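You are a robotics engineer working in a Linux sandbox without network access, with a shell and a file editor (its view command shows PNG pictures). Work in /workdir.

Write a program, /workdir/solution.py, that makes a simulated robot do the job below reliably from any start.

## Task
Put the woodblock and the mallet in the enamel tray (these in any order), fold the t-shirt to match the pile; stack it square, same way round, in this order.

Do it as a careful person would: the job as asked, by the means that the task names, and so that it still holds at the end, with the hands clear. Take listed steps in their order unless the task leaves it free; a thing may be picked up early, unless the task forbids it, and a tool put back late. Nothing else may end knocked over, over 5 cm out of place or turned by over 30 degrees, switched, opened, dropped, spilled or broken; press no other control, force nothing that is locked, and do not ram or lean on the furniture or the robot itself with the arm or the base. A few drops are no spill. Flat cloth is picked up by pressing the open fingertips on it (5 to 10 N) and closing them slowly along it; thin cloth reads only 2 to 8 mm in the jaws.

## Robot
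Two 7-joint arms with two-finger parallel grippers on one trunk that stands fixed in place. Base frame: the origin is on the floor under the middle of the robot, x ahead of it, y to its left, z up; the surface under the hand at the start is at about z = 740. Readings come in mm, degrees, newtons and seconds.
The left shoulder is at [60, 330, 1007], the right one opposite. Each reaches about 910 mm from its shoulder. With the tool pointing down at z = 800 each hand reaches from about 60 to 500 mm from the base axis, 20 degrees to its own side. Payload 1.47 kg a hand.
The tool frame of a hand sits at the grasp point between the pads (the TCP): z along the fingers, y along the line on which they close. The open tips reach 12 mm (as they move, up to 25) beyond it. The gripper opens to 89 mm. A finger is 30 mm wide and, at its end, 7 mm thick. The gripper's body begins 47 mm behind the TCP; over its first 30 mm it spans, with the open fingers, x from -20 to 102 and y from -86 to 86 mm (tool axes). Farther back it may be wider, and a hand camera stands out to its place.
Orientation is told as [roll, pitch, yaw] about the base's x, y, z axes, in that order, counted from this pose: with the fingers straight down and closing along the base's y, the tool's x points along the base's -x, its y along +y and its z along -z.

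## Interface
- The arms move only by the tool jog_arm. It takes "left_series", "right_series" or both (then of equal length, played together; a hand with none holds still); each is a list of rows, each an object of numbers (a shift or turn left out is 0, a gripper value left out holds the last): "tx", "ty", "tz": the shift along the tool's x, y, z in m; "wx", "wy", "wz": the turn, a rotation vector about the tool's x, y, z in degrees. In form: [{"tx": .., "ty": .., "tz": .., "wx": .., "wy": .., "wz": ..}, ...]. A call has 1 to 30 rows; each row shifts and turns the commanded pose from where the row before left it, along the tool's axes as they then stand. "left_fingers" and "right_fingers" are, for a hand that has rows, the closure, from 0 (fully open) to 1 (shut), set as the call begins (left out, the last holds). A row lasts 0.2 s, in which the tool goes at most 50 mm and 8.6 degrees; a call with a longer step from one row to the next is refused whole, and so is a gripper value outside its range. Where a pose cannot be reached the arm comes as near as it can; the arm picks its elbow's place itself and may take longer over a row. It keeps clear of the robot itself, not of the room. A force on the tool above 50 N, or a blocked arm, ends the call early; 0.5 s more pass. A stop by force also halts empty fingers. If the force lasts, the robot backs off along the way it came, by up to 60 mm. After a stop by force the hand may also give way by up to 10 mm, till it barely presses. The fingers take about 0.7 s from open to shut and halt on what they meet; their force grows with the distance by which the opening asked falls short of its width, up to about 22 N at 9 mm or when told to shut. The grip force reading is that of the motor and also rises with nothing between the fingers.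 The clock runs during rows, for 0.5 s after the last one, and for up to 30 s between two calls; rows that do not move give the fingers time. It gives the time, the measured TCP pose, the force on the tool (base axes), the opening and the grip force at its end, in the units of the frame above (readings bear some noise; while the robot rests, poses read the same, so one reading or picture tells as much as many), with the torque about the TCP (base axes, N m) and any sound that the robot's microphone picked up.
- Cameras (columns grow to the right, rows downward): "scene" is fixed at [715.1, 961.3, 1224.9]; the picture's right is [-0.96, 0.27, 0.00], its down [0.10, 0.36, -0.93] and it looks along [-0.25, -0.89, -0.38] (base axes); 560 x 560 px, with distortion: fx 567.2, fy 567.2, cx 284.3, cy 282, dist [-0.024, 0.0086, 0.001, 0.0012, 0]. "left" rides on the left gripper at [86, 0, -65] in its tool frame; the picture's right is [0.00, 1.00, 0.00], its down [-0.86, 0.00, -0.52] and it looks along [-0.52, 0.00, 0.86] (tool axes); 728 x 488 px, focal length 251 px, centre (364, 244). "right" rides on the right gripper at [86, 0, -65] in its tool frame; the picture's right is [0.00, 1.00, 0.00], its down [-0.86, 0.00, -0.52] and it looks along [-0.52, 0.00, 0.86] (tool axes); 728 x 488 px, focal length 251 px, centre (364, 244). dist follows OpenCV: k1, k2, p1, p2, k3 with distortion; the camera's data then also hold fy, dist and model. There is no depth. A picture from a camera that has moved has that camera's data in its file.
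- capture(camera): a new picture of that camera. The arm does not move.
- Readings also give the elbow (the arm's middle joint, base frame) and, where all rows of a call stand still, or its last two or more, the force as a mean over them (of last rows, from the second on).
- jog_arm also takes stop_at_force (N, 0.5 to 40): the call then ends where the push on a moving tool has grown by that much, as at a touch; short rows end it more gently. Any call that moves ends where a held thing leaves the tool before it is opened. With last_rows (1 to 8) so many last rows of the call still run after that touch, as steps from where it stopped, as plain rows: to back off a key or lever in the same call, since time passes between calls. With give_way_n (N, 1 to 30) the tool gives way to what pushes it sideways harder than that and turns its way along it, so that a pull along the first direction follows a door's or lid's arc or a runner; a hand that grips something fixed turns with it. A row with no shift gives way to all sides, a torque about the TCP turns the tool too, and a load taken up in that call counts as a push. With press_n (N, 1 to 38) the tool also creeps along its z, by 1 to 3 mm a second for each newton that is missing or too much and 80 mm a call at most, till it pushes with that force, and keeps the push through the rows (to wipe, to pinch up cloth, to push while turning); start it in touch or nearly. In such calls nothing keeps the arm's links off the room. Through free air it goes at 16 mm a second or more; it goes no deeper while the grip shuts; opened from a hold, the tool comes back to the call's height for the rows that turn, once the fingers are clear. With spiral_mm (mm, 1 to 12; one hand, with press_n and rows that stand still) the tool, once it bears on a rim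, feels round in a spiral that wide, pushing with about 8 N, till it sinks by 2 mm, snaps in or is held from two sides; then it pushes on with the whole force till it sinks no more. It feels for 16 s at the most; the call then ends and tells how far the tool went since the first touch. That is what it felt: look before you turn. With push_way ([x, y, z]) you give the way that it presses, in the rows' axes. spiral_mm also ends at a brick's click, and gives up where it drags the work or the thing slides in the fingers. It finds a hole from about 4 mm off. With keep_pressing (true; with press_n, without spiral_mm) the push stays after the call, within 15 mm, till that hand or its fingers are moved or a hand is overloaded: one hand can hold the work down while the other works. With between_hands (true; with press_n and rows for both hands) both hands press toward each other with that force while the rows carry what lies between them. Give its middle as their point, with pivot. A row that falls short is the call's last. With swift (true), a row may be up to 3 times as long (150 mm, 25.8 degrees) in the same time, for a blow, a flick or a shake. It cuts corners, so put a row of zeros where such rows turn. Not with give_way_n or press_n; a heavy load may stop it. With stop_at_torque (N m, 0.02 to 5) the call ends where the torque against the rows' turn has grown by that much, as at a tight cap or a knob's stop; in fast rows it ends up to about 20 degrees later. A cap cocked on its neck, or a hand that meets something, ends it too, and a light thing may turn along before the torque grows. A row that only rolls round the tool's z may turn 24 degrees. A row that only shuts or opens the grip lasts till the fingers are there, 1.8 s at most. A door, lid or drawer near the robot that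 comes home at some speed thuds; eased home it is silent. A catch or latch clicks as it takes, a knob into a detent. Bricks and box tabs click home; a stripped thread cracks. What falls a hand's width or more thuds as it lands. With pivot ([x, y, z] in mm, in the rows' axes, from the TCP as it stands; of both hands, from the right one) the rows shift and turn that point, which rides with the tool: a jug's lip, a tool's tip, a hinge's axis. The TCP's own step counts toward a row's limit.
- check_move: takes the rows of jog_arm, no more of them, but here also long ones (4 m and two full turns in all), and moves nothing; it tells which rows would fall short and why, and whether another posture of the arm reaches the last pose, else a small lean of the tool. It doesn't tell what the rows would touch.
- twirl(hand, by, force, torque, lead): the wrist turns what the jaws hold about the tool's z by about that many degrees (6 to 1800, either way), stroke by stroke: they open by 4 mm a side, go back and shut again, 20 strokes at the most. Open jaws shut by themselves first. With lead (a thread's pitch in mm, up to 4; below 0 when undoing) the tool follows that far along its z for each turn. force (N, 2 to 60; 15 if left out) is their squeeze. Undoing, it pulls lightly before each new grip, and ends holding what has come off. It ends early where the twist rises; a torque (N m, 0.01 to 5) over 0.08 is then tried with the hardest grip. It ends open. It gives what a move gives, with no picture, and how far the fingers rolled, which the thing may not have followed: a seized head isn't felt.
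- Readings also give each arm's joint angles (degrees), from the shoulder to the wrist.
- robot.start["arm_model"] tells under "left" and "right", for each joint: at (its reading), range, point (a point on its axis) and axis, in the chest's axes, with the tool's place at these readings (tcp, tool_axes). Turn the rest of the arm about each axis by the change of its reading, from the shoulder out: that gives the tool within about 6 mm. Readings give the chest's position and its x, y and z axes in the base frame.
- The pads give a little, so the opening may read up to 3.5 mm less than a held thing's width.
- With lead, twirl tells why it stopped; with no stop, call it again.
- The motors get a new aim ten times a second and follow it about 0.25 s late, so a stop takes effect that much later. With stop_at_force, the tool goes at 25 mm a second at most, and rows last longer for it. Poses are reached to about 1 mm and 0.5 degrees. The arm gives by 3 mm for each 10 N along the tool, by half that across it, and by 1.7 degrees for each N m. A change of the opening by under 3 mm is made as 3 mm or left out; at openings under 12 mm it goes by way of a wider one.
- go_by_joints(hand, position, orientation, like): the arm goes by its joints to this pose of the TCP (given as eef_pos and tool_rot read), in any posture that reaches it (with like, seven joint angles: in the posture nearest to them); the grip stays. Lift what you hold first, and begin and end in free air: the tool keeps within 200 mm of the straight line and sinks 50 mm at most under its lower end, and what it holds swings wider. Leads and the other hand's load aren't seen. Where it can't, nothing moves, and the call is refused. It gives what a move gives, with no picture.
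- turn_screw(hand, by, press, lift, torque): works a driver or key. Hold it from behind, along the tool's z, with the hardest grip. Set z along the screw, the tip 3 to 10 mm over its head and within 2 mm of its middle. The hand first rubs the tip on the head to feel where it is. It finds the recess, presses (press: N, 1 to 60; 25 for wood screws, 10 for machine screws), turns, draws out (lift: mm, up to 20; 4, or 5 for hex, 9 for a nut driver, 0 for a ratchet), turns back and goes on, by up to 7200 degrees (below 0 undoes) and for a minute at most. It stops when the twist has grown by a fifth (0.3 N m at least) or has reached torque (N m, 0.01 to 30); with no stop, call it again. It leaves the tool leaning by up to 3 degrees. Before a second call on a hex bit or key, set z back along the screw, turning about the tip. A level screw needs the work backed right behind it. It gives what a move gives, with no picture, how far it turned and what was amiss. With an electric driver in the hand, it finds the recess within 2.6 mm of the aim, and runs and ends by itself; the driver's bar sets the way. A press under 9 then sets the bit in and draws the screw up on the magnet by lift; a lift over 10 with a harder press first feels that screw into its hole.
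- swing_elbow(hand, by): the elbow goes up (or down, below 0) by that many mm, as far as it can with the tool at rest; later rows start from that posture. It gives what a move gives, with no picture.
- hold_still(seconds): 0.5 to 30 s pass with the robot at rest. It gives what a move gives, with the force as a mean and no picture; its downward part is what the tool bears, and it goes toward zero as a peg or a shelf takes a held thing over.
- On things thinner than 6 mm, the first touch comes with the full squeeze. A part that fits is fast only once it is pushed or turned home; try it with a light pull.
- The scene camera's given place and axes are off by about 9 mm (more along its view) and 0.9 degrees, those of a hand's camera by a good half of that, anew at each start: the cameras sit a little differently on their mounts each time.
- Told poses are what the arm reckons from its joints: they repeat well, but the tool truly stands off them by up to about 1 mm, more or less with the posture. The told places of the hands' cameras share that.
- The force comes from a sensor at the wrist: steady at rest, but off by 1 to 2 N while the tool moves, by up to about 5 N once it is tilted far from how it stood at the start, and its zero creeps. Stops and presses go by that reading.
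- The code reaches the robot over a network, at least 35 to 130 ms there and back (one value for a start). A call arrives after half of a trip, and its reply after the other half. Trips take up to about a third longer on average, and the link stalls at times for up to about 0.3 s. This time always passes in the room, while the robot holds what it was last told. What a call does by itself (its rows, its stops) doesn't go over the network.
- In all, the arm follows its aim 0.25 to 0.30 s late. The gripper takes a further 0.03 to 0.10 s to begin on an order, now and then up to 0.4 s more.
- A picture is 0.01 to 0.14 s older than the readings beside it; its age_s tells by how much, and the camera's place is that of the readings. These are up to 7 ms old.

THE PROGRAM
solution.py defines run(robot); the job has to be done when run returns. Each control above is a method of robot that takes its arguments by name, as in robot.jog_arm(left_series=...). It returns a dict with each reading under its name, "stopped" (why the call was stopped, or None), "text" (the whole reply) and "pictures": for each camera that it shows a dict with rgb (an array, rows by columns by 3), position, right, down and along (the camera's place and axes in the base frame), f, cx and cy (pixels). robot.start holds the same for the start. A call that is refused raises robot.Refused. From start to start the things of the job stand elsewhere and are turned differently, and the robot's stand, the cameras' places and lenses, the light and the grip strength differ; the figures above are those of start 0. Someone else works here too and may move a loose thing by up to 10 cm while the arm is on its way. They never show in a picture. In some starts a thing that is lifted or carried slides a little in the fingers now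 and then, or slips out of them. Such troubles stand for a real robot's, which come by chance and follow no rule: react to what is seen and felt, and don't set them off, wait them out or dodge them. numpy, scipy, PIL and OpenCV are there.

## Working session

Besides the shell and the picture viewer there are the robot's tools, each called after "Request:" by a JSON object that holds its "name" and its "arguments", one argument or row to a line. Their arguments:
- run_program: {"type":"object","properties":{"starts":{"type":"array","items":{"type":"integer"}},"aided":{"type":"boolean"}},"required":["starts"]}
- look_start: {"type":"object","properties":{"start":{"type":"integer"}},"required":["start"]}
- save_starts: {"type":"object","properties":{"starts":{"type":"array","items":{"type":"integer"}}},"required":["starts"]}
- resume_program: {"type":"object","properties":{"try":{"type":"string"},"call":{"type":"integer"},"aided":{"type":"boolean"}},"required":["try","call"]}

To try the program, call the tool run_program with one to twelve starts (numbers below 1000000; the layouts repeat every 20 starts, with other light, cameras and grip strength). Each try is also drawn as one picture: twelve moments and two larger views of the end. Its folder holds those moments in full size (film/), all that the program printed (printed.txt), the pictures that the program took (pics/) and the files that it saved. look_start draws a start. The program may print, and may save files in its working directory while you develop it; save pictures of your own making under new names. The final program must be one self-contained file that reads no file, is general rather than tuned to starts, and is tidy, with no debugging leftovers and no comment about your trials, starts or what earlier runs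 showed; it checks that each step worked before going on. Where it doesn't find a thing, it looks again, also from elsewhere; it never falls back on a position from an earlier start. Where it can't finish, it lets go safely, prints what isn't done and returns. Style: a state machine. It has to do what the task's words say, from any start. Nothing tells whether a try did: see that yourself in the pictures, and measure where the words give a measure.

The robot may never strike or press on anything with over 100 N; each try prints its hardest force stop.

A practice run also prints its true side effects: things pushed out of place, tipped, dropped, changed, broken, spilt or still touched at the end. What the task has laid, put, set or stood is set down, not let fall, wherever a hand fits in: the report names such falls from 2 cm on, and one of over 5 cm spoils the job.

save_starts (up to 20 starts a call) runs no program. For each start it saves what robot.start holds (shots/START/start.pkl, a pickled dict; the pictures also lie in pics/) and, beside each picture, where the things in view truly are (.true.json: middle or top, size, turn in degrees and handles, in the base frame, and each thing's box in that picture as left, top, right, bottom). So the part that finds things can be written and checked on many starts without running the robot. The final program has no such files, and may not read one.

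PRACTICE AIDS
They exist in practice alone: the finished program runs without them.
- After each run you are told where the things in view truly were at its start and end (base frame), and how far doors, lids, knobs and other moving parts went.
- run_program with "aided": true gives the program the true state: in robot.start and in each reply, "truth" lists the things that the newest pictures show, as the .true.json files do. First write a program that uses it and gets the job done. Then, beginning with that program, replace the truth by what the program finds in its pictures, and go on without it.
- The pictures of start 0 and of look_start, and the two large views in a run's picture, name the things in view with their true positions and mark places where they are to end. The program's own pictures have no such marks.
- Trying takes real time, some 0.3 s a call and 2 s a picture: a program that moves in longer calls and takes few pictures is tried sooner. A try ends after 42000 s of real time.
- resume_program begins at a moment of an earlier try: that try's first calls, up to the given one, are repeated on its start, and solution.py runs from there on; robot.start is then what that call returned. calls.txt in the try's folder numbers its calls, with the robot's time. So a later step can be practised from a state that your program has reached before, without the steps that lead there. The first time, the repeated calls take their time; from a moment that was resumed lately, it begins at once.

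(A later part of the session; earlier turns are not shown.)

```bash
cd /workdir; sed -n 290,520p dev/job.py; cat dev/mock3.py
```

```text
        half = self.stretch(lambda half: pair(hanging, half, 1150, 180), 180, 250, 1.6) - 4
        for h in HANDS: self.picture(h)  #DEV
        away = V["A"] and V["face"]
        self.carry(chain(laying(half, away)), "lay")
        self.release({h: (5 if away else -5, 0) for h in HANDS})
        self.last_seen = np.array([x + 280, y])
        return self.inspect

    def lay_by_hem(self):
        """Lifts the shirt by its hem corners and lays it down on its face."""
        frame, x, y = self.frame, self.near, self.lane
        far = -np.sign(frame.left[1])
        angle = heading(-far * frame.left)
        half = self.hem_width / 2 - 12
        first = 90 + 45 * far if self.face_up else 180 - 45 * far
        last = 90 - 45 * far if self.face_up else first
        away = (far > 0) != self.face_up
        hanging, between = (x + (90 if away else 380), y), (first + last) / 2

        def laying(half):
            way = ((5, 1200), (45, 1140), (405, 785), (445, 757)) if away else ((510, 1200), (470, 1140), (100, 785), (60, 757))
            return [pair((x + u, y), half, z, yaw) for (u, z), yaw in zip(way, (between, between, last, last))]

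        lifting = [pair(frame.at(140, 0), half, 960, first, angle=angle), pair(frame.at(200, 0), half, 1180, between, angle=angle),
                   pair(hanging, half, 1235, between)]
        self.pinch(pair(frame.at(12, 0), half, TABLE, first, angle=angle), 36, lifting + laying(half))
        self.carry(chain(lifting), "lift2")
        half = self.stretch(lambda half: pair(hanging, half, 1235, between), half, half + 26, 1.4) - 2
        self.carry(chain(laying(half)), "lay2")
        self.release({h: (20 if away else -20, SIDE[h] * 15) for h in HANDS}, 36)
        self.last_seen = np.array([x + 250, y])
        return self.inspect

    def own_hand(self, side):
        return "left" if side * self.frame.left[1] > 0 else "right"

    def refit(self, unfolded, tag):
        """Sets the shirt's frame anew from its collar and a hem corner that is still unfolded."""
        shirt, frame = self.see_shirt(tag), self.frame
        collar = collar_middle(shirt, frame)
        log("   collar", collar is not None and np.round(frame.local(collar)), "edges", np.round(edges(shirt, frame, 14, 400)[::7]).astype(int).tolist())  #DEV
        if collar is None:
            return
        hem = collar - self.length * frame.up
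        if unfolded:
            hem = hem_corner(shirt, frame, unfolded) - unfolded * self.hem_width / 2 * frame.left
        self.frame = Frame(hem, collar - hem)
        log("   frame", np.round(hem), round(heading(self.frame.up), 1), "L", round(np.linalg.norm(collar - hem)))  #DEV

    def fold_sides(self):
        """Folds both sides of the shirt in over its back."""
        collar = collar_middle(self.shirt, self.frame)
        self.frame = Frame(self.frame.origin, collar - self.frame.origin)
        self.length = float(self.frame.local(collar)[0])
        sides = (1, -1) if self.own_hand(1) == "left" else (-1, 1)

        def sleeve(side, count):
            u, out = outermost(self.shirt, self.frame, side, 24)
            held = out - 27
            return self.frame.at(u, side * (held + 17)), self.frame.at(u, side * (188 - held)), 20 + 7 * count

        def corner(side, count):
            u, v = self.frame.local(hem_corner(self.shirt, self.frame, side))
            held = self.hem_width / 2 - 25
            return self.frame.at(u + 20, v - side * 8), self.frame.at(20, side * (178 - held)), 15

        def fold(side, parts):
            grips = {}
            for hand, (start, end, height) in parts.items():
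                way = unit(start - SHOULDER[hand][:2])
                along, lean = (self.frame.up, 0) if hand == self.own_hand(side) else (way, 25)
                grips[hand] = pose(start, TABLE, near_angle(heading(along), SIDE[hand] * 180, 180), lean * way)
            ways = {h: arc(grips[h], end, height) for h, (start, end, height) in parts.items()}
            self.pinch(grips, 34, [dict(zip(ways, stop)) for stop in zip(*ways.values())])
            self.carry(ways, "side")
            self.robot.capture(camera="scene")  #DEV
            self.release({h: -side * 30 * self.frame.left for h in parts}, 34)

        for count, side in enumerate(sides):
            own, other = self.own_hand(side), self.own_hand(-side)
            if V["side"] == "two":
                fold(side, dict(zip((other, own), sorted((sleeve(side, count), corner(side, count)), key=lambda p: p[0][0]))))
                self.refit(0 if count else -side, "side")
                continue
            for part in (corner, sleeve) if V["side"] == "a" else (sleeve, corner):
                fold(side, {own: part(side, count)})
                self.refit(0 if count else -side, part.__name__)
        return self.fold_half

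    def fold_half(self):
        """Folds the collar end of the long strip over onto its hem."""
        frame, shirt = self.frame, self.shirt
        far = np.sign(frame.left[1])
        angle = heading(far * frame.left)
        slant, roll, leans, width = V["C"]
        slant = min(slant, 70) if roll and far < 0 else slant
        top = frame.local(shirt.rim)[0].max()
        hem = np.percentile(frame.local(shirt.points)[0], 0.5)
        level = top - (48 if slant > 70 else 44 if slant else 30)
        left, right = np.median(edges(shirt, frame, level - 30, level), 0)
        middle, half = (left + right) / 2, (left - right) / 2 - (18 if slant else 26)
        goal = np.median(edges(shirt, frame, hem + 15, hem + 80).mean(1))
        to = hem + (top - hem) - 2 * PACKET_LENGTH + (top - level) + (0 if roll else 15)
        first = 90 + far * slant if roll else 180 - far * (90 - slant) if slant else 270
        last = first - far * roll
        log("   half", f"top {top:.0f} hem {hem:.0f} edges {left:.0f} {right:.0f} goal {goal:.0f} to {to:.0f}")  #DEV
        radius = (level - to) / 2
        stops = []
        for t in np.radians((25, 50, 75, 100, 125, 150, 180)):
            share = t / np.pi
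            lean = leans[0] + (leans[1] - leans[0]) * min(1, 2.4 * share)
            stops.append(pair(frame.at(level - radius * (1 - np.cos(t)), middle + (goal - middle) * share), half - (3 * share if roll else 0),
                              TABLE + 12 + 0.78 * radius * np.sin(t) + (14 + 0.25 * leans[1]) * share, first + (last - first) * share, (lean, lean), angle))
        self.pinch(pair(frame.at(level, middle), half, TABLE, first, (leans[0],) * 2, angle), width, stops)
        self.carry(chain(stops), "half")
        self.robot.capture(camera="scene")  #DEV
        self.release({h: SIDE[h] * 30 * towards(angle) - 10 * frame.up if slant else -40 * frame.up for h in HANDS}, 36)
        self.last_seen = frame.at(hem + 95, 0)
        self.see_packet(-frame.up, "half")
        return self.stack

    def see_packet(self, collar_way, tag):
        shirt = self.see_shirt(tag, TABLE + 16)
        ways = [s * w for w in (shirt.frame.up, shirt.frame.left) for s in (1, -1)]
        self.frame = Frame(shirt.frame.origin, max(ways, key=lambda w: w @ collar_way))
        u, v = self.frame.local(shirt.rim)
        self.length = float(np.ptp(u)) + CELL
        log("   packet", np.round(self.frame.origin), round(heading(self.frame.up)), f"{self.length:.0f}x{np.ptp(v) + CELL:.0f} fill {shirt.fill:.2f}")  #DEV
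        self.look("left", self.last_seen, 270.0)  #DEV

    def twist(self, by):
        """Turns the folded shirt on the table under the pressed, open fingertips."""
        arms, frame, hand = self.arms, self.frame, "left"
        at = pose(frame.origin, TABLE - 10, 155 - by / 2)
        self.move({hand: shifted(at, z=180)})
        arms.go({hand: shifted(at, z=90)}, {hand: 89})
        tare = arms.force(hand)[2]
        arms.go({hand: [shifted(at, z=16), at]})
        for _ in range(6):
            say(arms, "press")  #DEV
            push = arms.force(hand)[2] - tare
            if 4.5 < push < 12:
                break
            arms.go({hand: arms.raised(hand, float(np.clip((push - 8) * GIVE, -4, 7)))})
        to = np.array([np.clip(frame.origin[0], self.near + 180, self.near + 280), frame.origin[1]])
        arms.go({hand: pose(to, arms.aim[hand][2], at[3] + by)})
        say(arms, "twisted")  #DEV
        self.withdraw([hand])
        self.last_seen = to
        self.see_packet(towards(heading(frame.up) + by), "twist")

    def stack(self):
        """Carries the folded shirt by its shoulders and lays it on the pile, print up."""
        turn = near_angle(heading(self.pile.up) - heading(self.frame.up), 0)
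        if abs(turn) > 45:
            self.twist(near_angle(-heading(self.frame.up), 0))
        frame, shirt = self.frame, self.shirt
        self.see_pile()
        pile = self.pile
        slant, inset, bite, width = V["T"]
        level = self.length / 2 - inset
        hang = self.length - inset
        left, right = np.median(edges(shirt, frame, level - 20, level + 10), 0)
        middle, half, yaw = (left + right) / 2, (left - right) / 2 - bite, 90 + slant
        log("   stack", f"edges {left:.0f} {right:.0f}")  #DEV

        def hands(where, u, z, leans):
            return pair(where.at(u, middle), half, z, yaw, leans, heading(where.left))

        picking, laying = (24, 10), (34, -10)
        high, foot = PILE_TOP + hang + 30, -self.length / 2
        lifting = [hands(frame, level - 0.2 * hang, TABLE + 0.6 * hang, picking), hands(frame, level - 0.45 * hang, high, picking)]
        crossing = [hands(pile, foot + 40, high, laying), hands(pile, foot - 12, high - 10, laying)]
        down = {h: within_reach(h, p) for h, p in hands(pile, level, PILE_TOP + 8, laying).items()}
        lowering = [hands(pile, foot - 5, PILE_TOP + hang - 15, laying), hands(pile, level - 45, PILE_TOP + 55, laying),
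                    {h: shifted(p, z=overhang(p, 40)) for h, p in down.items()}]
        self.pinch(hands(frame, level, TABLE, picking), width, lifting + crossing + lowering)
        self.carry(chain(lifting), "lift3")
        self.robot.capture(camera="scene")  #DEV
        self.carry(chain(crossing), "over", step=40)
        self.robot.capture(camera="scene"); self.picture("right")  #DEV
        self.carry(chain(lowering), "stack", step=30)
        self.robot.capture(camera="scene")  #DEV
        self.release({"left": 18 * pile.left, "right": -4 * pile.left}, 40)
        self.look("right", (max(420, pile.origin[0]), max(-400, pile.origin[1])), 400.0, "end")  #DEV
        self.robot.capture(camera="scene")  #DEV
        self.look("right", (max(420, pile.origin[0] + 20), pile.origin[1] + 230), 230.0)  #DEV
        return None


C1, C2, C3, C4 = (90, 130, (15, 38), 44), (62, 100, (18, 30), 44), (90, 0, (18, 18), 44), (0, 0, (10, 10), 28)
T1, T2 = (90, 52, 22, 56), (65, 46, 22, 50)
VARIANTS = {
    0: dict(face=1, side="a", C=C1, T=T1),
    1: dict(face=0, side="two", C=C1, T=T1),
    3: dict(face=1, side="b", C=C2, T=T2),
    6: dict(face=1, side="two", C=C2, T=T1),
    7: dict(face=0, side="a", C=C3, T=T1),
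    9: dict(face=0, side="b", C=C1, T=T2),
    11: dict(face=1, side="a", C=C4, T=T1),
    12: dict(face=1, side="two", C=C3, T=T2),
    4: dict(face=1, side="two", C=C1, T=T1),
    5: dict(face=1, side="a", C=C2, T=T2),
    8: dict(face=1, side="b", C=C1, T=T1),
    10: dict(face=1, side="b", C=C4, T=T1),
}


def run(robot):
    told(robot.start, "")  #DEV
    n = layout()  #DEV
    V.update(VARIANTS.get(n, VARIANTS[0]), A=n not in (4, 5, 8, 10, 15, 18)); log("layout", n, V)  #DEV
    job = Job(robot)
    state, mishaps, steps = job.survey, 0, 0
    while state is not None:
        steps += 1
        log("==", state.__name__)  #DEV
        if steps > 22 or time.time() - T0 > 7000:
            return print("not done: too many steps")
        try:
            state = state()
        except Mishap as mishap:
            mishaps += 1
            log("MISHAP", mishap); say(job.arms, "mishap")  #DEV
            robot.capture(camera="scene")  #DEV
            job.let_go()
            if mishaps > 2 or state.__name__ in ("fold_sides", "fold_half", "stack"):
                try: job.see_shirt("gave up")  #DEV
                except Mishap: pass  #DEV
                return print("not done:", mishap)
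            state = job.survey if state == job.survey else job.check_tools if job.pile_mask is None else job.inspect
"""Scripted flat world + simulated arms: catches Python errors, reach, wall and arm-arm clearance."""
import sys; sys.path.insert(0,'/workdir/dev')
from mock2 import *
import mock2
def fk(m,q):
    R=np.eye(3); t=np.array([0,0,1007.]); P=[];A=[]
    for a,p,ax,x in zip(m['at'],m['point'],m['axis'],q):
        p=R@p+t; ax=R@ax; ax=ax/np.linalg.norm(ax); P.append(p); A.append(ax)
        r=cv2.Rodrigues(ax*np.radians(x-a))[0]; R=r@R; t=r@(t-p)+p
    return R@m['tcp']+t, R@np.array(m['tool_axes']).T, np.array(P), np.array(A)
def seg(a,b,r,n=5): return [(*(a+(b-a)*t),r) for t in np.linspace(0,1,n)]
class Mock3(Mock):
    def __init__(s,n):
        try: super().__init__(n)
        except KeyError: raise
        if 'folded yellow t-shirt' not in s.T: s.T['folded yellow t-shirt']=dict(name='folded yellow t-shirt',centre=[520,-455,771],yaw=5)
        s.q={h:np.array(s.start[h+'_joint angles'],float) for h in s.p}; s.m=s.start['arm_model']
        hy=s.T['yellow t-shirt']['centre'][1]-(26 if n in (4,5,8,10,15,18) else 0); s.wall=hy-575
        s.state='';s.worst={}; s.stop=None
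    def note(s,k,v,info=''):
        d=s.worst.setdefault(s.state,{})
        if k not in d or v<d[k][0]: d[k]=(v,info)
    def body(s,h):
        p,R,P,A=fk(s.m[h],s.q[h]); x,y,z=R.T; tip=p+25*z; sg=1 if h=='left' else -1
        out=A[3]*np.sign(A[3]@s.ax0[h]) if False else A[3]*s.sgn[h]
        arm=seg(P[1],P[3],60)+seg(P[3],P[3]+90*out,60,3)+seg(P[3],P[4],50,7)+seg(P[4],P[6],50,3)
        w=s.w[h]/2+14
        grip=seg(P[6],tip-110*z,45,4)+seg(tip-92*z-w*y,tip-92*z+w*y,26)+seg(tip-130*z-30*y,tip-130*z+30*y,36,3)
        cam=seg(p+86*x-70*z-28*y,p+86*x-70*z+28*y,20,3)
        fing=seg(tip-10*z+s.w[h]/2*y,tip-60*z+w*y,12,3)+seg(tip-10*z-s.w[h]/2*y,tip-60*z-w*y,12,3)
        return np.array(arm),np.array(grip+cam),np.array(fing)
    @property
    def sgn(s):
        return {h:np.sign(s.m[h]['axis'][3][1])*(1 if h=='left' else -1) for h in s.p}
    def audit(s):
        B={h:s.body(h) for h in s.p}; a,b=(np.vstack(B[h]) for h in s.p)
        d=np.linalg.norm(a[:,None,:3]-b[:,:3],axis=2)-a[:,None,3]-b[:,3]
        info=lambda h: np.round(s.p[h]).astype(int).tolist()
        s.note('gap',d.min(),(np.unravel_index(d.argmin(),d.shape),info('left'),info('right')))
        s.note('wall',(b[:,1]-b[:,3]).min()-s.wall,(int((b[:,1]-b[:,3]).argmin()),info('right')))
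        s.note('elbow',fk(s.m['right'],s.q['right'])[2][3][1]-s.wall-153,info('right'))
        for h in s.p:
            s.note('table',(B[h][1][:,2]-B[h][1][:,3]).min()-740,(h,info(h)))
            lim=np.array(s.m[h]['range']); mg=np.minimum(s.q[h]-lim[:,0],lim[:,1]-s.q[h]); s.note('joint',mg.min(),(h,int(mg.argmin())+1,info(h)))
    def step(s,h):
        lim=np.array(s.m[h]['range']); q=s.q[h]
        for _ in range(4):
            p,R,P,A=fk(s.m[h],q); J=np.vstack([np.cross(A,p-P).T/1000,A.T]); e=np.r_[(s.p[h]-p)/1000,cv2.Rodrigues(s.R[h]@R.T)[0].ravel()]
            q=np.clip(q+np.degrees(J.T@np.linalg.solve(J@J.T+1e-5*np.eye(6),e)),lim[:,0],lim[:,1])
        s.q[h]=q; p,R,P,A=fk(s.m[h],q)
        s.note('short',-np.linalg.norm(p-s.p[h])-np.degrees(np.linalg.norm(cv2.Rodrigues(s.R[h]@R.T)[0])),(h,np.round(s.p[h]).tolist()))
        s.note('j4',q[3]-22,(h,np.round(s.p[h]).tolist()))
    def jog_arm(s,**k):
        n0=len(s.trace); r=super().jog_arm(**k); new=s.trace[n0:]
        by={h:[t for t in new if t[1]==h] for h in s.p}
        for i in range(max(map(len,by.values()))):
            for h in s.p:
                if by[h]: s.p[h],s.R[h]=by[h][i][2],by[h][i][3]; s.step(h)
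            s.audit()
        if TRACE and s.state==TRACE: print('   ',[(np.round(s.p[h]).astype(int).tolist(),np.round(s.q[h]).astype(int).tolist(),np.round(fk(s.m[h],s.q[h])[2][3]).astype(int).tolist()) for h in s.p])
        return r
    def go_by_joints(s,hand,position,orientation,like):
        q0=s.q[hand].copy(); s.calls+=1
        for t in np.linspace(0,1,7)[1:]:
            s.q[hand]=q0+(np.array(like)-q0)*t; s.p[hand]=fk(s.m[hand],s.q[hand])[0]; st=s.state; s.state+='/J'; s.audit(); s.state=st
        s.p[hand]=np.array(position); s.R[hand]=Rot.from_euler('xyz',orientation,degrees=True).as_matrix()@D; s.step(hand)
        s.t+=3; return s.reply()
    def check_move(s,**k): return {'text':'every row is in reach'}
    def reply(s):
        r=super().reply()
        for h in s.p:
            z=s.R[h][:,2]; tilt=np.abs(s.R[h][2]); w=s.w[h]
            low=s.p[h][2]+25*z[2]-(tilt[0]*15+tilt[1]*(w/2+5)-tilt[2]*(55-np.sqrt(55**2-max(0,w/2-8)**2)))
            r[h+'_wrist_force']=[0,0,max(0,(744-low)*1.2)]
            if hasattr(s,'q'): r[h+'_joint angles']=s.q[h].tolist(); r[h+'_elbow']=fk(s.m[h],s.q[h])[2][3].tolist()
        return r
LIM=dict(gap=25,wall=25,elbow=-999,table=15,joint=6,short=-2,j4=0)
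def test(n,override=None):
    G={}; exec(open('/workdir/solution.py').read(),G); G['log']=lambda *a: print(*a) if VERB or str(a[0]).startswith('MISHAP') else None
    m=Mock3(n); J=G['Job']; A=n not in (4,5,8,10,15,18)
    if override: G['VARIANTS'][n]=dict(G['VARIANTS'].get(n,G['VARIANTS'][0]),**{k:G.get(v,v) if isinstance(v,str) else v for k,v in override.items()})
    V=G['V']
    def put(P,o,a): return P@R2(a).T+o
    def wrap(name,fn=None):
        if not hasattr(J,name): return
        old=getattr(J,name)
        def new(self,*a,**k):
            m.state=name
            if name=='fold_half': self.see_shirt()
            r=old(self,*a,**k)
            if fn: fn(self)
            return r
        new.__name__=name; setattr(J,name,new)
    SP=FLAT*(0.75,1)
    def s1(j):
        if A and V.get('face',1): m.shirt=[(put(SP,(j.near+130,j.lane),3),YEL)]
        else: m.shirt=[(put(SP,(j.near+450,j.lane),183),YEL)]+([(rect((j.near+200,j.lane),0,90,40),PUR)] if A else [])
    def s2(j): m.fr=((j.near+50,j.lane),2) if A else ((j.near+455,j.lane),181); m.shirt=[(put(FLAT,*m.fr),YEL)]
    def s3(j): m.shirt=[(put(STRIP,*m.fr),YEL)]
    for name,fn in dict(survey=None,check_tools=None,put_away=None,choose_lane=None,inspect=None,open_by_tips=s1,lay_by_hem=s2,fold_sides=s3,fold_half=None,stack=None).items(): wrap(name,fn)
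    old=J.see_packet
    def sp(self,way,tag):
        m.shirt=[(rect(self.last_seen,np.degrees(np.arctan2(way[1],way[0])),220,184),YEL),(rect(self.last_seen-50*way,np.degrees(np.arctan2(way[1],way[0])),70,40),PUR)]; return old(self,way,tag)
    J.see_packet=sp
    t=time.time(); G['run'](m); print(n,{k:v for k,v in V.items() if k in 'side face A'},'robot time',round(m.t),'calls',m.calls,'pics',m.n,'cpu',round(time.time()-t))
    for st,d in m.worst.items():
        for k,(v,info) in d.items():
            if v<LIM[k]: print('    ',st,k,round(v),str(info).replace('np.int64',''))
    return m
VERB='-v' in sys.argv; TRACE=next((a[1:] for a in sys.argv if a[0]=='@'),None)
if __name__=='__main__':
    os.chdir('/tmp'); ov=dict(a.split('=') for a in sys.argv[1:] if '=' in a)
    for n in sys.argv[1:]:
        if n.isdigit(): test(int(n),ov)
```

View /workdir/start0/pics/000_scene.png

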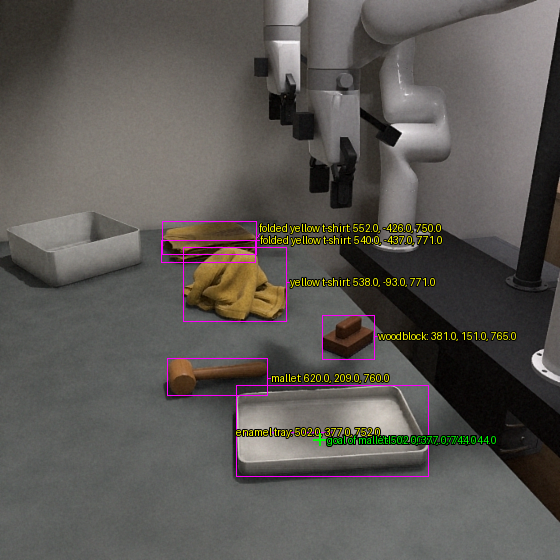

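```bash
cd /workdir; cat dev/mock2.py; cat dev/seq.py dev/pk.py dev/lg.sh dev/viz.py; ls runs; nproc
```

```text
"""Scripted flat-world mock, only to catch Python errors and gross sign errors."""
import pickle, json, numpy as np, sys, cv2, os, time
from scipy.spatial.transform import Rotation as Rot
D=np.diag([-1.,1,-1])
def R2(a): a=np.radians(a); return np.array([[np.cos(a),-np.sin(a)],[np.sin(a),np.cos(a)]])
def rect(c,a,l,w): return np.array([[l,w],[l,-w],[-l,-w],[-l,w]])/2@R2(a).T+np.array(c[:2])
TAB=np.array([170,165,160.])
def col(r,b,l=1.0): return TAB*np.exp([r,0,b])*l
YEL=col(.27,-.75); PUR=col(.4,.2,.7)
FLAT=np.array([(0,157),(260,157),(250,215),(330,235),(385,150),(405,70),(425,57),(410,0)],float); FLAT=np.vstack([FLAT,FLAT[-2::-1]*(1,-1)])
STRIP=np.array([(0,92),(395,92),(405,70),(425,57),(410,0)],float); STRIP=np.vstack([STRIP,STRIP[-2::-1]*(1,-1)])
class Mock:
    class Refused(Exception): pass
    def __init__(s,n):
        s.start=pickle.load(open(f'/workdir/shots/{n}/start.pkl','rb'))
        T={}
        for c in ('scene','right','left'):
            for t in json.load(open(f'/workdir/shots/{n}/pics/000_{c}.true.json'))['things']:
                if 'folded' in t['name'] and t['centre'][2]<760: continue
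                T[t['name']]=t
        s.T=T; s.start['truth']=list(T.values())
        s.p={h:np.array(s.start[h+'_eef_pos']) for h in ('left','right')}
        s.R={h:Rot.from_euler('xyz',s.start[h+'_tool_rot'],degrees=True).as_matrix()@D for h in s.p}
        s.w={h:88.8 for h in s.p}; s.t=0; s.n=0; s.calls=0
        heap=np.array(T['yellow t-shirt']['centre'][:2]); s.edge=200+50*round((heap[0]-440)/50)
        s.tools={k:[np.array(T[k]['centre'][:2],float),T[k].get('yaw',0)] for k in ('woodblock','mallet')}
        s.shirt=[(rect(heap,10,160,300),YEL)]; s.held=None; s.err=np.array([4.,-3.])
        s.trace=[]
    def reply(s):
        r=dict(s.start); r['time']=s.t; r['stopped']=None; r['text']=''
        for h in s.p:
            r[h+'_eef_pos']=s.p[h].tolist(); r[h+'_tool_rot']=Rot.from_matrix(s.R[h]@D).as_euler('xyz',degrees=True).tolist(); r[h+'_grip_width']=round(s.w[h],1)
            tip=s.p[h]+(25 if s.w[h]<70 else 12)*s.R[h][:,2]
            r[h+'_wrist_force']=[0,0,max(0,(744-tip[2])*1.2)]
        return r
    def jog_arm(s,**k):
        ns=set(); s.calls+=1
        for h in s.p:
            rows=k.get(h+'_series')
            if rows is None:
                assert h+'_fingers' not in k; continue
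            ns.add(len(rows)); assert 1<=len(rows)<=30
            if h+'_fingers' in k:
                w=max(4,89*(1-k[h+'_fingers']))
                if h=='left':
                    if w<10 and s.p[h][2]<800 and not s.held:
                        for name,(c,a) in s.tools.items():
                            if np.linalg.norm(c-s.p[h][:2])<35:
                                yaw=np.degrees(np.arctan2(*s.R[h][1::-1,0])); s.held=(name,R2(-yaw)@(c-s.p[h][:2]),a-yaw)
                    if w>30: s.held=None
                    if s.held: w=19
                s.w[h]=w
            for r in rows:
                t=np.array([r.get(a,0) for a in ('tx','ty','tz')])*1000; w=np.array([r.get(a,0) for a in ('wx','wy','wz')])
                assert np.linalg.norm(t)<=50 and np.linalg.norm(w)<=8.6,(t,w)
                s.p[h]=s.p[h]+s.R[h]@t; s.R[h]=s.R[h]@Rot.from_rotvec(w,degrees=True).as_matrix()
                s.trace.append((s.calls,h,s.p[h].copy(),s.R[h].copy()))
            if h=='left' and s.held:
                yaw=np.degrees(np.arctan2(*s.R[h][1::-1,0])); s.tools[s.held[0]]=[s.p[h][:2]+R2(yaw)@s.held[1],s.held[2]+yaw]
        assert len(ns)==1
        s.t+=0.2*ns.pop()+0.6
        return s.reply()
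    def hold_still(s,seconds): s.t+=seconds; return s.reply()
    def swing_elbow(s,hand,by): return s.reply()
    def capture(s,camera):
        s.n+=1
        if camera=='scene': return {'truth':list(s.T.values()),'pictures':{camera:s.start['pictures'][camera]}}
        R=s.R[camera]; c=dict(position=s.p[camera]+R@(86,0,-65),right=R@(0,1,0),down=R@(-.857,0,-.515),along=R@(-.515,0,.857),f=251.,cx=364.,cy=244.)
        eye=c['position']+s.err[0]*c['right']+s.err[1]*c['down']
        im=np.zeros((488,728,3),np.uint8); im[:]=col(.26,-.23,.6)
        def poly(P,z,colour):
            Q=[];
            for a,b in zip(P,np.roll(P,-1,0)): Q+=[a+(b-a)*t for t in np.linspace(0,1,8,endpoint=False)]
            P=np.c_[Q,np.full(len(Q),z)]-eye; d=np.maximum(P@c['along'],20)
            cv2.fillPoly(im,[np.round(16*np.c_[364+251*(P@c['right'])/d,244+251*(P@c['down'])/d]).astype(np.int32)],tuple(map(float,np.clip(colour,0,255))),cv2.LINE_AA,4)
        poly(rect((s.edge+330,50),0,660,1500),740,TAB)
        t=s.T['tray']; tc=t.get('centre',t.get('top')); ta=t.get('yaw',0)+(90 if t['size'][0]<t['size'][1] else 0)
        poly(rect(tc,ta,240,150),765,TAB*1.45); poly(rect(tc,ta,226,136),765,TAB*1.1)
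        for P,k in s.shirt: poly(P,744,k)
        (b,a)=s.tools['woodblock']; poly(rect(b,a,80,54),760,col(.32,-.13))
        (b,a)=s.tools['mallet']; poly(rect(b,a,154,20),760,col(.41,-.5)); poly(rect(b+R2(a)@(52,0),a,50,50),760,col(.41,-.5))
        p=s.T['folded yellow t-shirt']; pa=(p['yaw']+45)%90-45
        poly(rect(p['centre'],pa,216,184),780,YEL); poly(rect(np.array(p['centre'][:2])+R2(pa)@(-50,0),pa,70,40),780,PUR)
        c['rgb']=im; s.lastim=im
        return {'truth':list(s.T.values()),'pictures':{camera:c}}
def test(n,override=None):
    G={}; exec(open('/workdir/solution.py').read(),G); G['log']=lambda *a: print(*a) if VERB or not str(a[0]).startswith('[') else None
    m=Mock(n); J=G['Job']; A=n not in (4,5,8,10,15,18)
    if override: G['VARIANTS'][n].update(override)
    def put(P,o,a): return P@R2(a).T+o
    def after(name,fn):
        old=getattr(J,name)
        def new(self,*a,**k):
            r=old(self,*a,**k); fn(self); return r
        new.__name__=name; setattr(J,name,new)
    def s1(j): m.shirt=[(put(FLAT,(m.edge+450,j.lane),183),YEL)]+([(rect((m.edge+200,j.lane),0,90,40),PUR)] if A else [])
    def s2(j): m.fr=((m.edge+50,j.lane),2) if A else ((m.edge+450,j.lane),181); m.shirt=[(put(FLAT,*m.fr),YEL)]
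    def s3(j): m.shirt=[(put(STRIP,*m.fr),YEL)]
    after('open_by_tips',s1); after('lay_by_hem',s2); after('fold_sides',s3)
    if not A:
        def s1b(j): m.shirt=[(put(FLAT*(0.85,1),(m.edge+450,j.lane),183),YEL)]
        after('open_by_tips',s1b)
    old=J.see_packet
    def sp(self,way,tag):
        m.shirt=[(rect(self.last_seen,np.degrees(np.arctan2(way[1],way[0])),220,184),YEL)]; return old(self,way,tag)
    J.see_packet=sp
    t=time.time(); G['run'](m); print('robot time',round(m.t),'calls',m.calls,'pics',m.n,'cpu',round(time.time()-t)); return m
VERB=False
if __name__=='__main__':
    os.chdir('/tmp'); VERB='-v' in sys.argv
    for n in sys.argv[1:]:
        if n!='-v': test(int(n))
"""seq.py RUN [first_call] [last_call]: sheet of flattened hand pictures and scene crops."""
import sys,glob,re,numpy as np,cv2
sys.path.insert(0,'/workdir/dev')
from viz import *
def tiles(run,first=0,last=9999,kinds='hs',size=300,span=600):
    ims=[];labs=[];cen=None
    fs=sorted(glob.glob(f'/workdir/runs/{run}/pics/*.png'))
    for f in fs:
        n,cam=re.search(r'(\d+)_(\w+)\.png',f).groups(); n=int(n)
        if n<first or n>last: continue
        c=load(f)
        if cam=='scene':
            if 's' not in kinds or cen is None: continue
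            u,v=proj(c,[*cen,820])[0].astype(int); u=np.clip(u,130,430); v=np.clip(v,130,430)
            ims.append(cv2.resize(c['rgb'][v-130:v+130,u-130:u+130],(size,size),interpolation=cv2.INTER_CUBIC)); labs.append(f'{run[-2:]}:{n} scene')
        else:
            cen=c['position'][:2]
            if 'h' not in kinds: continue
            im=ortho(c,cen[0]-span/2,cen[0]+span/2,cen[1]-span/2,cen[1]+span/2,span/size,750)
            im=np.clip(im*(200/np.percentile(im,99)),0,255).astype(np.uint8)
            ims.append(im); labs.append(f'{run[-2:]}:{n} {cam[0]} {cen[0]:.0f},{cen[1]:.0f}')
    return ims,labs
if __name__=='__main__':
    a=sys.argv
    ims,labs=tiles(a[1],int(a[2]) if len(a)>2 else 0,int(a[3]) if len(a)>3 else 9999,a[4] if len(a)>4 else 'hs')
    sheet(ims,6 if len(ims)>15 else 5,'/tmp/seq.png',labels=labs); print(len(ims))
"""pk.py ROUND start:n,n,n ... : one row per start with the chosen calls' pictures"""
import sys,re
sys.path.insert(0,'/workdir/dev')
from seq import *
R=sys.argv[1]; I=[];L=[]; cols=0
span=int(next((a[5:] for a in sys.argv if a.startswith('span=')),500)); size=int(next((a[5:] for a in sys.argv if a.startswith('size=')),300))
for a in sys.argv[2:]:
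    if '=' in a: continue
    s,ns=a.split(':'); ns=[int(n) for n in ns.split(',')]; cols=max(cols,len(ns))
    ims,labs=tiles(f'{R}_start{s}',min(ns)-25,max(ns),'hs',size,span); d={int(l.split(':')[1].split()[0]):(i,l) for i,l in zip(ims,labs)}
    for n in ns:
        i,l=d.get(n,(np.zeros((size,size,3),np.uint8),'')); I.append(i); L.append(l)
sheet(I,cols,'/tmp/seq.png',labels=L)
# lg.sh RUN from_state
awk "/^== $2/{p=1} p" /workdir/runs/$1/dev.log | grep -vE "^\[.*(down|stretch|set |woodblock|mallet|press)|like|tray|tool |^left_|^right_|not found|truth gave|truth pile" | sed -E 's/ e\[[-0-9,]*\]//g; s/ rect .*//; s/ [lr]:\[4[45][0-9],-?[0-9]+,1000,[^w]*w[0-9.]*//' | cut -c1-200
import json, numpy as np, cv2
def load(path):
    d=json.load(open(path.replace('.png','.json')))
    for k in ('position','right','down','along'): d[k]=np.array(d[k],float)
    d['rgb']=cv2.imread(path)[:,:,::-1].copy()
    return d
def proj(c,P):
    P=np.atleast_2d(np.asarray(P,float))-c['position']
    z=P@c['along']
    return np.stack([c['cx']+c['f']*(P@c['right'])/z,c['cy']+c['f']*(P@c['down'])/z],-1)
def ortho(c,x0,x1,y0,y1,s=1.0,z=741):
    # picture with +x up, +y to the left
    xs=np.arange(x1,x0,-s); ys=np.arange(y1,y0,-s)
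    X,Y=np.meshgrid(xs,ys,indexing='ij')
    uv=proj(c,np.stack([X.ravel(),Y.ravel(),np.full(X.size,z)],-1)).reshape(*X.shape,2).astype(np.float32)
    return cv2.remap(c['rgb'],uv[...,0],uv[...,1],cv2.INTER_CUBIC)
def sheet(ims,cols,out,scale=1.0,labels=None):
    ims=[cv2.resize(i,None,fx=scale,fy=scale,interpolation=cv2.INTER_AREA) if scale!=1 else i.copy() for i in ims]
    h=max(i.shape[0] for i in ims); w=max(i.shape[1] for i in ims)
    rows=(len(ims)+cols-1)//cols
    M=np.zeros((h*rows,w*cols,3),np.uint8)
    for k,i in enumerate(ims):
        i=np.ascontiguousarray(i)
        if labels: cv2.putText(i,str(labels[k]),(3,14),0,0.45,(0,255,255),1)
        M[(k//cols)*h:(k//cols)*h+i.shape[0],(k%cols)*w:(k%cols)*w+i.shape[1]]=i
    cv2.imwrite(out,M[:,:,::-1])
002_start0
003_start1
003_start18
003_start5
003_start7
004_start0
004_start1
004_start10
004_start12
004_start15
004_start18
004_start3
004_start4
004_start5
004_start6
004_start8
004_start9
005_start20
005_start21
005_start23
005_start24
005_start25
005_start26
005_start27
005_start28
005_start29
005_start30
005_start31
005_start32
006_start26
006_start31
007_start20
007_start21
007_start23
007_start24
007_start25
007_start26
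007_start27
007_start28
007_start29
007_start30
007_start31
007_start32
008_start20
008_start21
008_start23
008_start24
008_start25
008_start26
008_start27
008_start28
008_start29
008_start30
008_start31
008_start32
2
```

```bash
cd /workdir; d=$(ls -d runs/008_*30*); echo $d; cat $d/dev.log | cut -c1-260 | head -150; ls $d $d/pics | head -100 | tr '\n' ' '
```

```text
runs/008_start30
layout 10 {'face': 1, 'side': 'b', 'C': (0, 0, (10, 10), 28), 'T': (90, 52, 22, 56), 'A': False}
== survey
   error {'left': [2.7, 2.4, 1.3], 'right': [-0.3, 5.1, 0.0]} edge 252.0 heap [507.  94.]
== check_tools
   tray [412. 513.] -6 {'name': 'tray', 'top': [415.0, 513.0, 744.0], 'size': [144.0, 234.0], 'yaw': -96.0} {'woodblock': ([348.0, 342.0], np.False_), 'mallet': ([574.0, 268.0], np.False_)}
== put_away
   tool woodblock [343. 342.] 104 [[347.0, 340.0, 765.0], 14.0]
[   74| 29.7] woodblock l:[343,342,767,104,0,0] F[-1,0,1] w20.0 e[360,1302] r:[450,-196,1000,-180,0,0] F[0,0,0] w88.8 e[-318,1304]
   STOP left [370 552 764 174   0   0] [371 551 770 174   0   0] stopped in row 12 (left hand): the force on the tool changed by as much as was asked; the commanded pose now lies on the row's line, as far along as the tool got time: 37.3
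left_eef_pos: [370.3, 551.3, 795.3]
left_tool_rot: [-0.1, 0.0, 174.1]
left_wrist_force: [-0.8, 0.0, 0.9]
left_moment: [0.07, -0.06, 0.0]
left_grip_width: 20.0
left_grip_force: 28.4
left_joint angles: [-1.5, 2.8, -33.6, 147.2, 2.9, 30.5, -43.5]
left_elbow: [117.0, 360.9, 1297.9]
right_eef_
[  101| 37.3] set       l:[370,551,770,174,0,0] F[-1,0,1] w20.0 e[361,1298] r:[450,-196,1000,-180,0,0] F[0,0,0] w88.8 e[-318,1304]
== check_tools
   tray [410. 515.] -6 {'name': 'tray', 'top': [415.0, 513.0, 744.0], 'size': [144.0, 234.0], 'yaw': -96.0} {'woodblock': ([373.0, 554.0], np.True_), 'mallet': ([573.0, 267.0], np.False_)}
== put_away
   tool mallet [575. 265.] 44 [[578.0, 265.0, 760.0], -46.0]
[  147| 53.7] mallet    l:[586,276,744,224,0,0] F[0,0,0] w20.4 e[308,1241] r:[450,-196,1000,-180,0,0] F[0,0,0] w88.8 e[-318,1304]
   STOP left [422 482 741 174   0   0] [422 482 748 174   0   0] stopped in row 12 (left hand): the force on the tool changed by as much as was asked; the commanded pose now lies on the row's line, as far along as the tool got time: 61.3
left_eef_pos: [422.3, 481.7, 773.4]
left_tool_rot: [-0.2, -0.1, 174.0]
left_wrist_force: [-0.4, 0.3, 0.5]
left_moment: [-0.01, 0.03, -0.01]
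left_grip_width: 20.4
left_grip_force: 27.6
left_joint angles: [-6.6, 8.2, -15.4, 145.1, 4.3, 27.1, -31.7]
left_elbow: [149.0, 353.8, 1289.9]
right_e
[  173| 61.3] set       l:[422,482,748,174,0,0] F[0,0,0] w20.4 e[354,1290] r:[450,-196,1000,-180,0,0] F[0,0,-1] w88.8 e[-318,1304]
== check_tools
   tray [412. 515.] -6 {'name': 'tray', 'top': [415.0, 513.0, 744.0], 'size': [144.0, 234.0], 'yaw': -96.0} {'woodblock': ([372.0, 554.0], np.True_), 'mallet': ([407.0, 483.0], np.True_)}
== choose_lane
   truth pile own [[415,76,741],[487,86,741],[543,-18,741],[438,159,741],[577,59,745]] top 849.0 open 0.2 rect [[391,132],[543,-35],[592,38],[422,179]]
   pile [ 437. -321.] 21 218x184 [[438.0, -318.0, 771.0], -69.0]
   lane 102 57 166
== inspect
   truth inspect own [[415,76,741],[487,86,741],[543,-18,741],[438,159,741],[577,59,745]] top 849.0 open 0.2 rect [[391,132],[543,-35],[592,38],[422,179]]
   shirt area 28604 print 360 None
== open_by_tips
   tips [[422.0, 178.0], [546.0, -32.0]] [[433.0, 158.0], [544.0, -9.0]]
[  296| 83.4] down      l:[434,158,742,180,0,-8] F[-1,0,1] w45.2 e[293,1285] r:[545,-9,743,-180,0,8] F[0,0,4] w45.6 e[-251,1219]
[  335| 84.2] down      l:[434,157,740,180,0,-8] F[-2,0,5] w45.2 e[292,1284] r:[545,-9,743,-180,0,8] F[-1,-1,6] w45.6 e[-251,1219]
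[  482| 86.6] pinch     l:[436,156,741,180,0,-8] F[0,-1,7] w6.4 e[292,1284] r:[545,-7,743,-180,0,9] F[0,1,5] w4.0 e[-252,1219]
[  660| 89.6] lift      l:[484,282,1150,180,0,0] F[0,-1,0] w6.0 e[330,1304] r:[485,-78,1150,-180,0,0] F[0,1,0] w4.0 e[-291,1290]
[  707| 90.4] stretch   l:[485,294,1151,180,0,0] F[0,-3,0] w6.0 e[331,1304] r:[485,-90,1150,-180,0,0] F[0,3,0] w4.0 e[-295,1292]
[  900| 94.5] lay       l:[399,291,765,180,0,0] F[-1,-2,0] w6.0 e[327,1303] r:[399,-87,765,-180,0,0] F[0,2,0] w4.0 e[-286,1288]
[  959| 96.7] release   l:[394,291,835,180,0,0] F[0,0,0] w40.0 e[338,1303] r:[395,-87,836,-180,0,0] F[0,0,0] w40.0 e[-302,1301]
== inspect
   truth inspect own [[647,283,749],[628,-37,742],[410,-85,749],[406,302,765],[477,119,746]] top 788.0 open 0.59 rect [[379,316],[392,-83],[628,-37],[647,283]]
   shirt area 87408 print 24 (array([633., 124.]), 177, 316, 274)
== lay_by_hem
[ 1019|108.7] down      l:[629,270,739,132,0,0] F[-1,1,4] w36.0 e[309,1217] r:[613,-20,742,-138,0,0] F[-1,0,6] w36.4 e[-237,1171]
[ 1310|114.9] pinch     l:[629,269,739,132,0,0] F[0,-2,2] w2.9 e[309,1217] r:[613,-19,742,-138,0,0] F[0,2,3] w3.6 e[-236,1172]
[ 1446|118.4] lift2     l:[355,248,1235,135,0,0] F[0,-1,0] w2.9 e[332,1300] r:[355,-44,1235,-135,0,0] F[-1,1,0] w3.6 e[-294,1300]
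[ 1474|119.2] stretch   l:[355,254,1235,135,0,0] F[0,-3,0] w2.9 e[332,1299] r:[354,-50,1235,-135,0,0] F[0,3,0] w3.6 e[-297,1301]
[ 1611|123.2] lay2      l:[709,252,758,135,0,0] F[0,-2,1] w2.9 e[305,1164] r:[709,-48,758,-135,4,2] F[0,2,1] w3.6 e[-239,1120]
[ 1649|125.4] release   l:[728,268,826,135,0,0] F[-1,0,0] w36.0 e[311,1167] r:[730,-63,826,-135,6,3] F[0,0,0] w35.6 e[-248,1140]
== inspect
   truth inspect own [[737,233,746],[734,-69,742],[440,-63,748],[437,260,742],[321,90,742]] top 768.0 open 0.94 rect [[367,-76],[734,-69],[744,239],[366,261]]
   shirt area 140092 print 0 (array([736.,  85.]), 177, 298, 428)
== fold_sides
[ 1717|139.3] down      l:[455,298,741,179,0,0] F[0,0,5] w34.1 e[322,1287] r:[450,-218,1000,-180,0,0] F[0,1,0] w35.6 e[-317,1303]
[ 1786|141.1] pinch     l:[455,297,740,179,0,0] F[0,-1,4] w2.3 e[322,1287] r:[450,-218,1000,-180,0,0] F[0,1,0] w35.6 e[-317,1303]
[ 1878|143.8] side      l:[450,89,760,179,0,0] F[-1,0,0] w2.3 e[276,1275] r:[450,-218,1000,-180,0,0] F[0,0,0] w35.6 e[-317,1303]
[ 1943|145.9] release   l:[449,59,830,179,0,0] F[0,0,-1] w33.5 e[282,1287] r:[451,-218,1000,-180,0,0] F[0,0,0] w35.6 e[-317,1303]
   truth sleeve own [[711,215,744],[733,-67,742],[440,-63,748],[441,115,758],[323,96,742]] top 769.0 open 0.75 rect [[341,193],[376,-82],[733,-67],[713,225]]
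   collar [423.  -4.] edges [[151, -129], [154, -129], [152, -104], [153, -99], [154, -98], [155, -95], [210, -94], [193, -95], [179, -99], [126, -100]]
   frame [730.  86.] 178.4 L 417
[ 1993|155.7] down      l:[719,191,740,178,0,0] F[0,0,4] w34.1 e[275,1135] r:[450,-218,1000,-180,0,0] F[0,0,0] w35.6 e[-317,1303]
[ 2230|161.9] pinch     l:[719,192,740,178,0,0] F[-1,0,4] w4.8 e[276,1137] r:[450,-218,1000,-180,0,0] F[0,1,0] w35.6 e[-317,1303]
[ 2312|163.7] side      l:[712,140,755,178,0,0] F[0,0,1] w4.4 e[256,1136] r:[450,-218,1000,-180,0,0] F[0,0,0] w35.6 e[-317,1303]
[ 2395|165.7] release   l:[710,110,825,178,0,0] F[0,0,0] w34.5 e[248,1148] r:[451,-218,1000,-180,0,0] F[0,0,0] w35.6 e[-317,1303]
      like left [39, -7, 0, 105, -11, 69, 42] off [-5, 0, 5, 0, 1, 0, -1]
   truth corner own [[720,148,759],[742,-55,742],[442,-62,748],[445,117,758],[324,96,742]] top 774.0 open 0.71 rect [[370,-73],[742,-55],[742,162],[340,192]]
   collar [416.   1.] edges [[146, -82], [147, -83], [148, -92], [151, -97], [153, -98], [156, -96], [199, -95], [192, -94], [177, -95], [110, -96]]
   frame [739.  98.] -179.8 L 425
      like right [30, -1, 0, 123, 0, 57, 29] off [-5, 0, 6, 0, 0, 0, 0]
[ 2470|177.9] down      l:[450,422,1000,180,0,0] F[0,0,0] w88.8 e[325,1304] r:[457,-102,743,-180,0,0] F[-1,1,6] w33.1 e[-262,1270]
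[ 2572|179.7] pinch     l:[451,421,1000,180,0,0] F[0,0,0] w88.8 e[325,1304] r:[459,-102,743,-180,0,0] F[1,1,7] w2.9 e[-261,1269]
[ 2691|182.3] side      l:[451,422,1000,180,0,0] F[-1,0,0] w88.8 e[325,1304] r:[455,94,767,-180,0,0] F[0,0,0] w2.3 e[-189,1223]
[ 2772|184.4] release   l:[451,422,1000,180,0,0] F[0,0,0] w88.8 e[325,1304] r:[456,124,838,-180,0,0] F[0,0,-1] w33.5 e[-190,1230]
   truth sleeve own [[718,145,759],[696,-54,753],[449,55,757],[445,110,758],[326,86,742]] top 775.0 open 0.53 rect [[311,32],[696,-54],[743,156],[338,183]]
   collar [425.  10.] edges [[101, -65], [139, -71], [119, -79], [109, -87], [101, -87], [91, -87], [92, -86], [94, -86], [94, -88], [96, -88]]
   frame [741.  88.] -179.8 L 427
[ 2832|197.2] down      l:[451,421,1000,180,0,0] F[0,0,0] w88.8 e[325,1304] r:[692,-26,742,-180,2,1] F[0,0,2] w33.5 e[-210,1112]
[ 2877|198.6] pinch     l:[450,421,1000,180,0,0] F[0,0,0] w88.8 e[325,1304] r:[693,-25,742,-180,2,1] F[0,0,4] w4.0 e[-211,1110]
[ 2971|201.2] side      l:[451,421,1000,180,0,0] F[0,1,0] w88.8 e[325,1304] r:[721,34,755,-180,12,7] F[0,0,0] w4.0 e[-196,1106]
[ 3040|203.3] release   l:[451,421,1000,180,0,0] F[0,0,0] w88.8 e[325,1304] r:[721,64,825,-180,16,9] F[0,0,0] w34.1 e[-192,1134]
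   truth corner own [[724,158,759],[723,36,769],[458,48,757],[449,108,758],[330,81,742]] top 774.0 open 0.49 rect [[340,178],[337,4],[754,30],[748,169]]
   collar [422.   5.] edges [[57, -87], [67, -89], [75, -93], [83, -97], [85, -99], [87, -97], [87, -95], [88, -94], [88, -94], [88, -94]]
   frame [746.  83.] -179.8 L 427
== fold_half
   half top 428 hem -4 edges 83 -97 goal -19 to 33
[ 3122|217.7] down      l:[349,153,744,270,0,-10] F[0,1,5] w27.9 e[305,1301] r:[350,26,745,-270,0,10] F[0,0,7] w28.3 e[-254,1275]
[ 3197|219.3] pinch     l:[350,152,744,270,1,-10] F[0,0,6] w2.0 e[304,1301] r:[351,26,746,-270,0,10] F[1,0,8] w2.0 e[-255,1275]
[ 3371|223.5] half      l:[713,167,768,270,0,-10] F[0,1,1] w2.0 e[284,1156] r:[713,38,769,-270,7,14] F[0,0,0] w2.0 e[-223,1110]
[ 3484|226.6] release   l:[753,167,838,270,4,-11] F[0,0,0] w36.0 e[286,1150] r:[753,39,839,-270,16,19] F[0,0,0] w36.0 e[-233,1133]
   truth half own [[718,152,756],[708,37,754],[630,44,755],[660,105,749],[742,84,747]] top 779.0 open 0.27 rect [[546,190],[543,3],[738,3],[737,188]]
   packet [644.  94.] 0 214x186 fill 0.91
== stack
   truth pile own [[718,152,756],[708,37,754],[630,44,755],[660,105,749],[742,84,747]] top 779.0 open 0.27 rect [[546,190],[543,3],[738,3],[737,188]]
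   pile [ 437. -318.] 21 219x185 [[438.0, -318.0, 771.0], -69.0]
   stack edges 93 -87
[ 3621|251.8] down      l:[699,165,749,180,0,-24] F[0,0,0] w56.0 e[308,1161] r:[699,29,745,-180,3,12] F[0,1,2] w55.6 e[-224,1100]
[ 3658|252.6] down      l:[699,165,747,180,0,-24] F[-1,0,2] w56.0 e[308,1160] r:[699,29,745,-180,3,12] F[-2,0,4] w56.0 e[-224,1100]
[ 3698|253.4] down      l:[699,166,747,180,0,-24] F[-2,2,4] w56.0 e[308,1159] r:[699,29,744,-180,3,12] F[-2,0,6] w56.0 e[-223,1099]
   SHORT right [ 699   29  739 -180    3   12] [ 701   32  744 -180    4   12] None time: 255.5
left_eef_pos: [699.9, 172.1, 764.4]
left_tool_rot: [24.4, 0.2, 180.0]
left_wrist_force: [-1.0, -2.2, 6.9]
left_moment: [-0.18, -0.08, 0.02]
left_grip_width: 4.0
left_grip_force: 27.8
left_joint angles: [3.9, 49.8, 4.6, 80.5, 27.5, 50.0, -11.2]
left_elbow: [316.9, 308.0, 1156.0]
right_eef
[ 3925|255.5] pinch     l:[700,162,742,180,0,-24] F[-1,-2,7] w4.0 e[308,1156] r:[701,34,749,-180,4,12] F[0,4,10] w7.5 e[-223,1101]
   SHORT right [ 626   29  972 -180    0   10] [ 626   28  966 -180   -1   10] None time: 257.3
left_eef_pos: [624.6, 171.1, 992.1]
left_tool_rot: [24.1, -0.3, 179.9]
left_wrist_force: [-0.7, -3.2, -0.9]
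left_moment: [-0.09, -0.08, 0.04]
left_grip_width: 3.6
left_grip_force: 28.0
left_joint angles: [3.9, 19.1, 3.8, 91.4, 24.4, 68.4, -1.5]
left_elbow: [204.9, 317.0, 1266.9]
right_ee
[ 4085|257.3] lift3     l:[624,161,969,180,0,-24] F[-1,-3,-1] w3.6 e[317,1267] r:[626,30,965,-180,-1,10] F[0,3,-2] w6.8 e[-237,1202]
MISHAP a move with the cloth fell short
[ 4085|257.3] mishap    l:[624,161,969,180,0,-24] F[-1,-3,-1] w3.6 e[317,1267] r:[626,30,965,-180,-1,10] F[0,3,-2] w6.8 e[-237,1202]
      like left [27, 6, 0, 91, -8, 68, 30] off [-9, 0, 10, 0, -1, 0, 1]
   truth gave up own [[622,20,741],[598,19,780],[526,27,787],[575,175,745],[620,51,754]] top 823.0 open 0.24 rect [[513,213],[482,-24],[636,1],[587,207]]
runs/008_start30: calls.txt dev.log film film.png pics printed.txt solution.py  runs/008_start30/pics: 000_left.json 000_left.png 000_right.json 000_right.png 000_scene.json 000_scene.png 004_left.json 004_left.png 005_right.json 005_right.png 009_left.json 009_left.png 010_right.json 010_right.png 014_left.json 014_left.png 017_left.json 017_left.png 030_left.json 030_left.png 033_left.json 033_left.png 046_left.json 046_left.png 050_right.json 050_right.png 054_left.json 054_left.png 055_scene.json 055_scene.png 066_left.json 066_left.png 067_right.json 067_right.png 076_left.json 076_left.png 077_scene.json 077_scene.png 095_left.json 095_left.png 096_scene.json 096_scene.png 103_scene.json 103_scene.png 108_left.json 108_left.png 109_scene.json 109_scene.png 116_scene.json 116_scene.png 121_left.json 121_left.png 122_scene.json 122_scene.png 130_scene.json 130_scene.png 135_left.json 135_left.png 136_scene.json 136_scene.png 144_scene.json 144_scene.png 149_left.json 149_left.png 150_scene.json 150_scene.png 158_scene.json 158_scene.png 165_left.json 165_left.png 166_scene.json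 166_scene.png 168_left.json 168_left.png 172_right.json 172_right.png 182_scene.json 182_scene.png 191_left.json 191_left.png 192_scene.json 192_scene.png 
```

```bash
cd /workdir; python3 dev/seq.py 008_start30 54 200
```

```text
28
```

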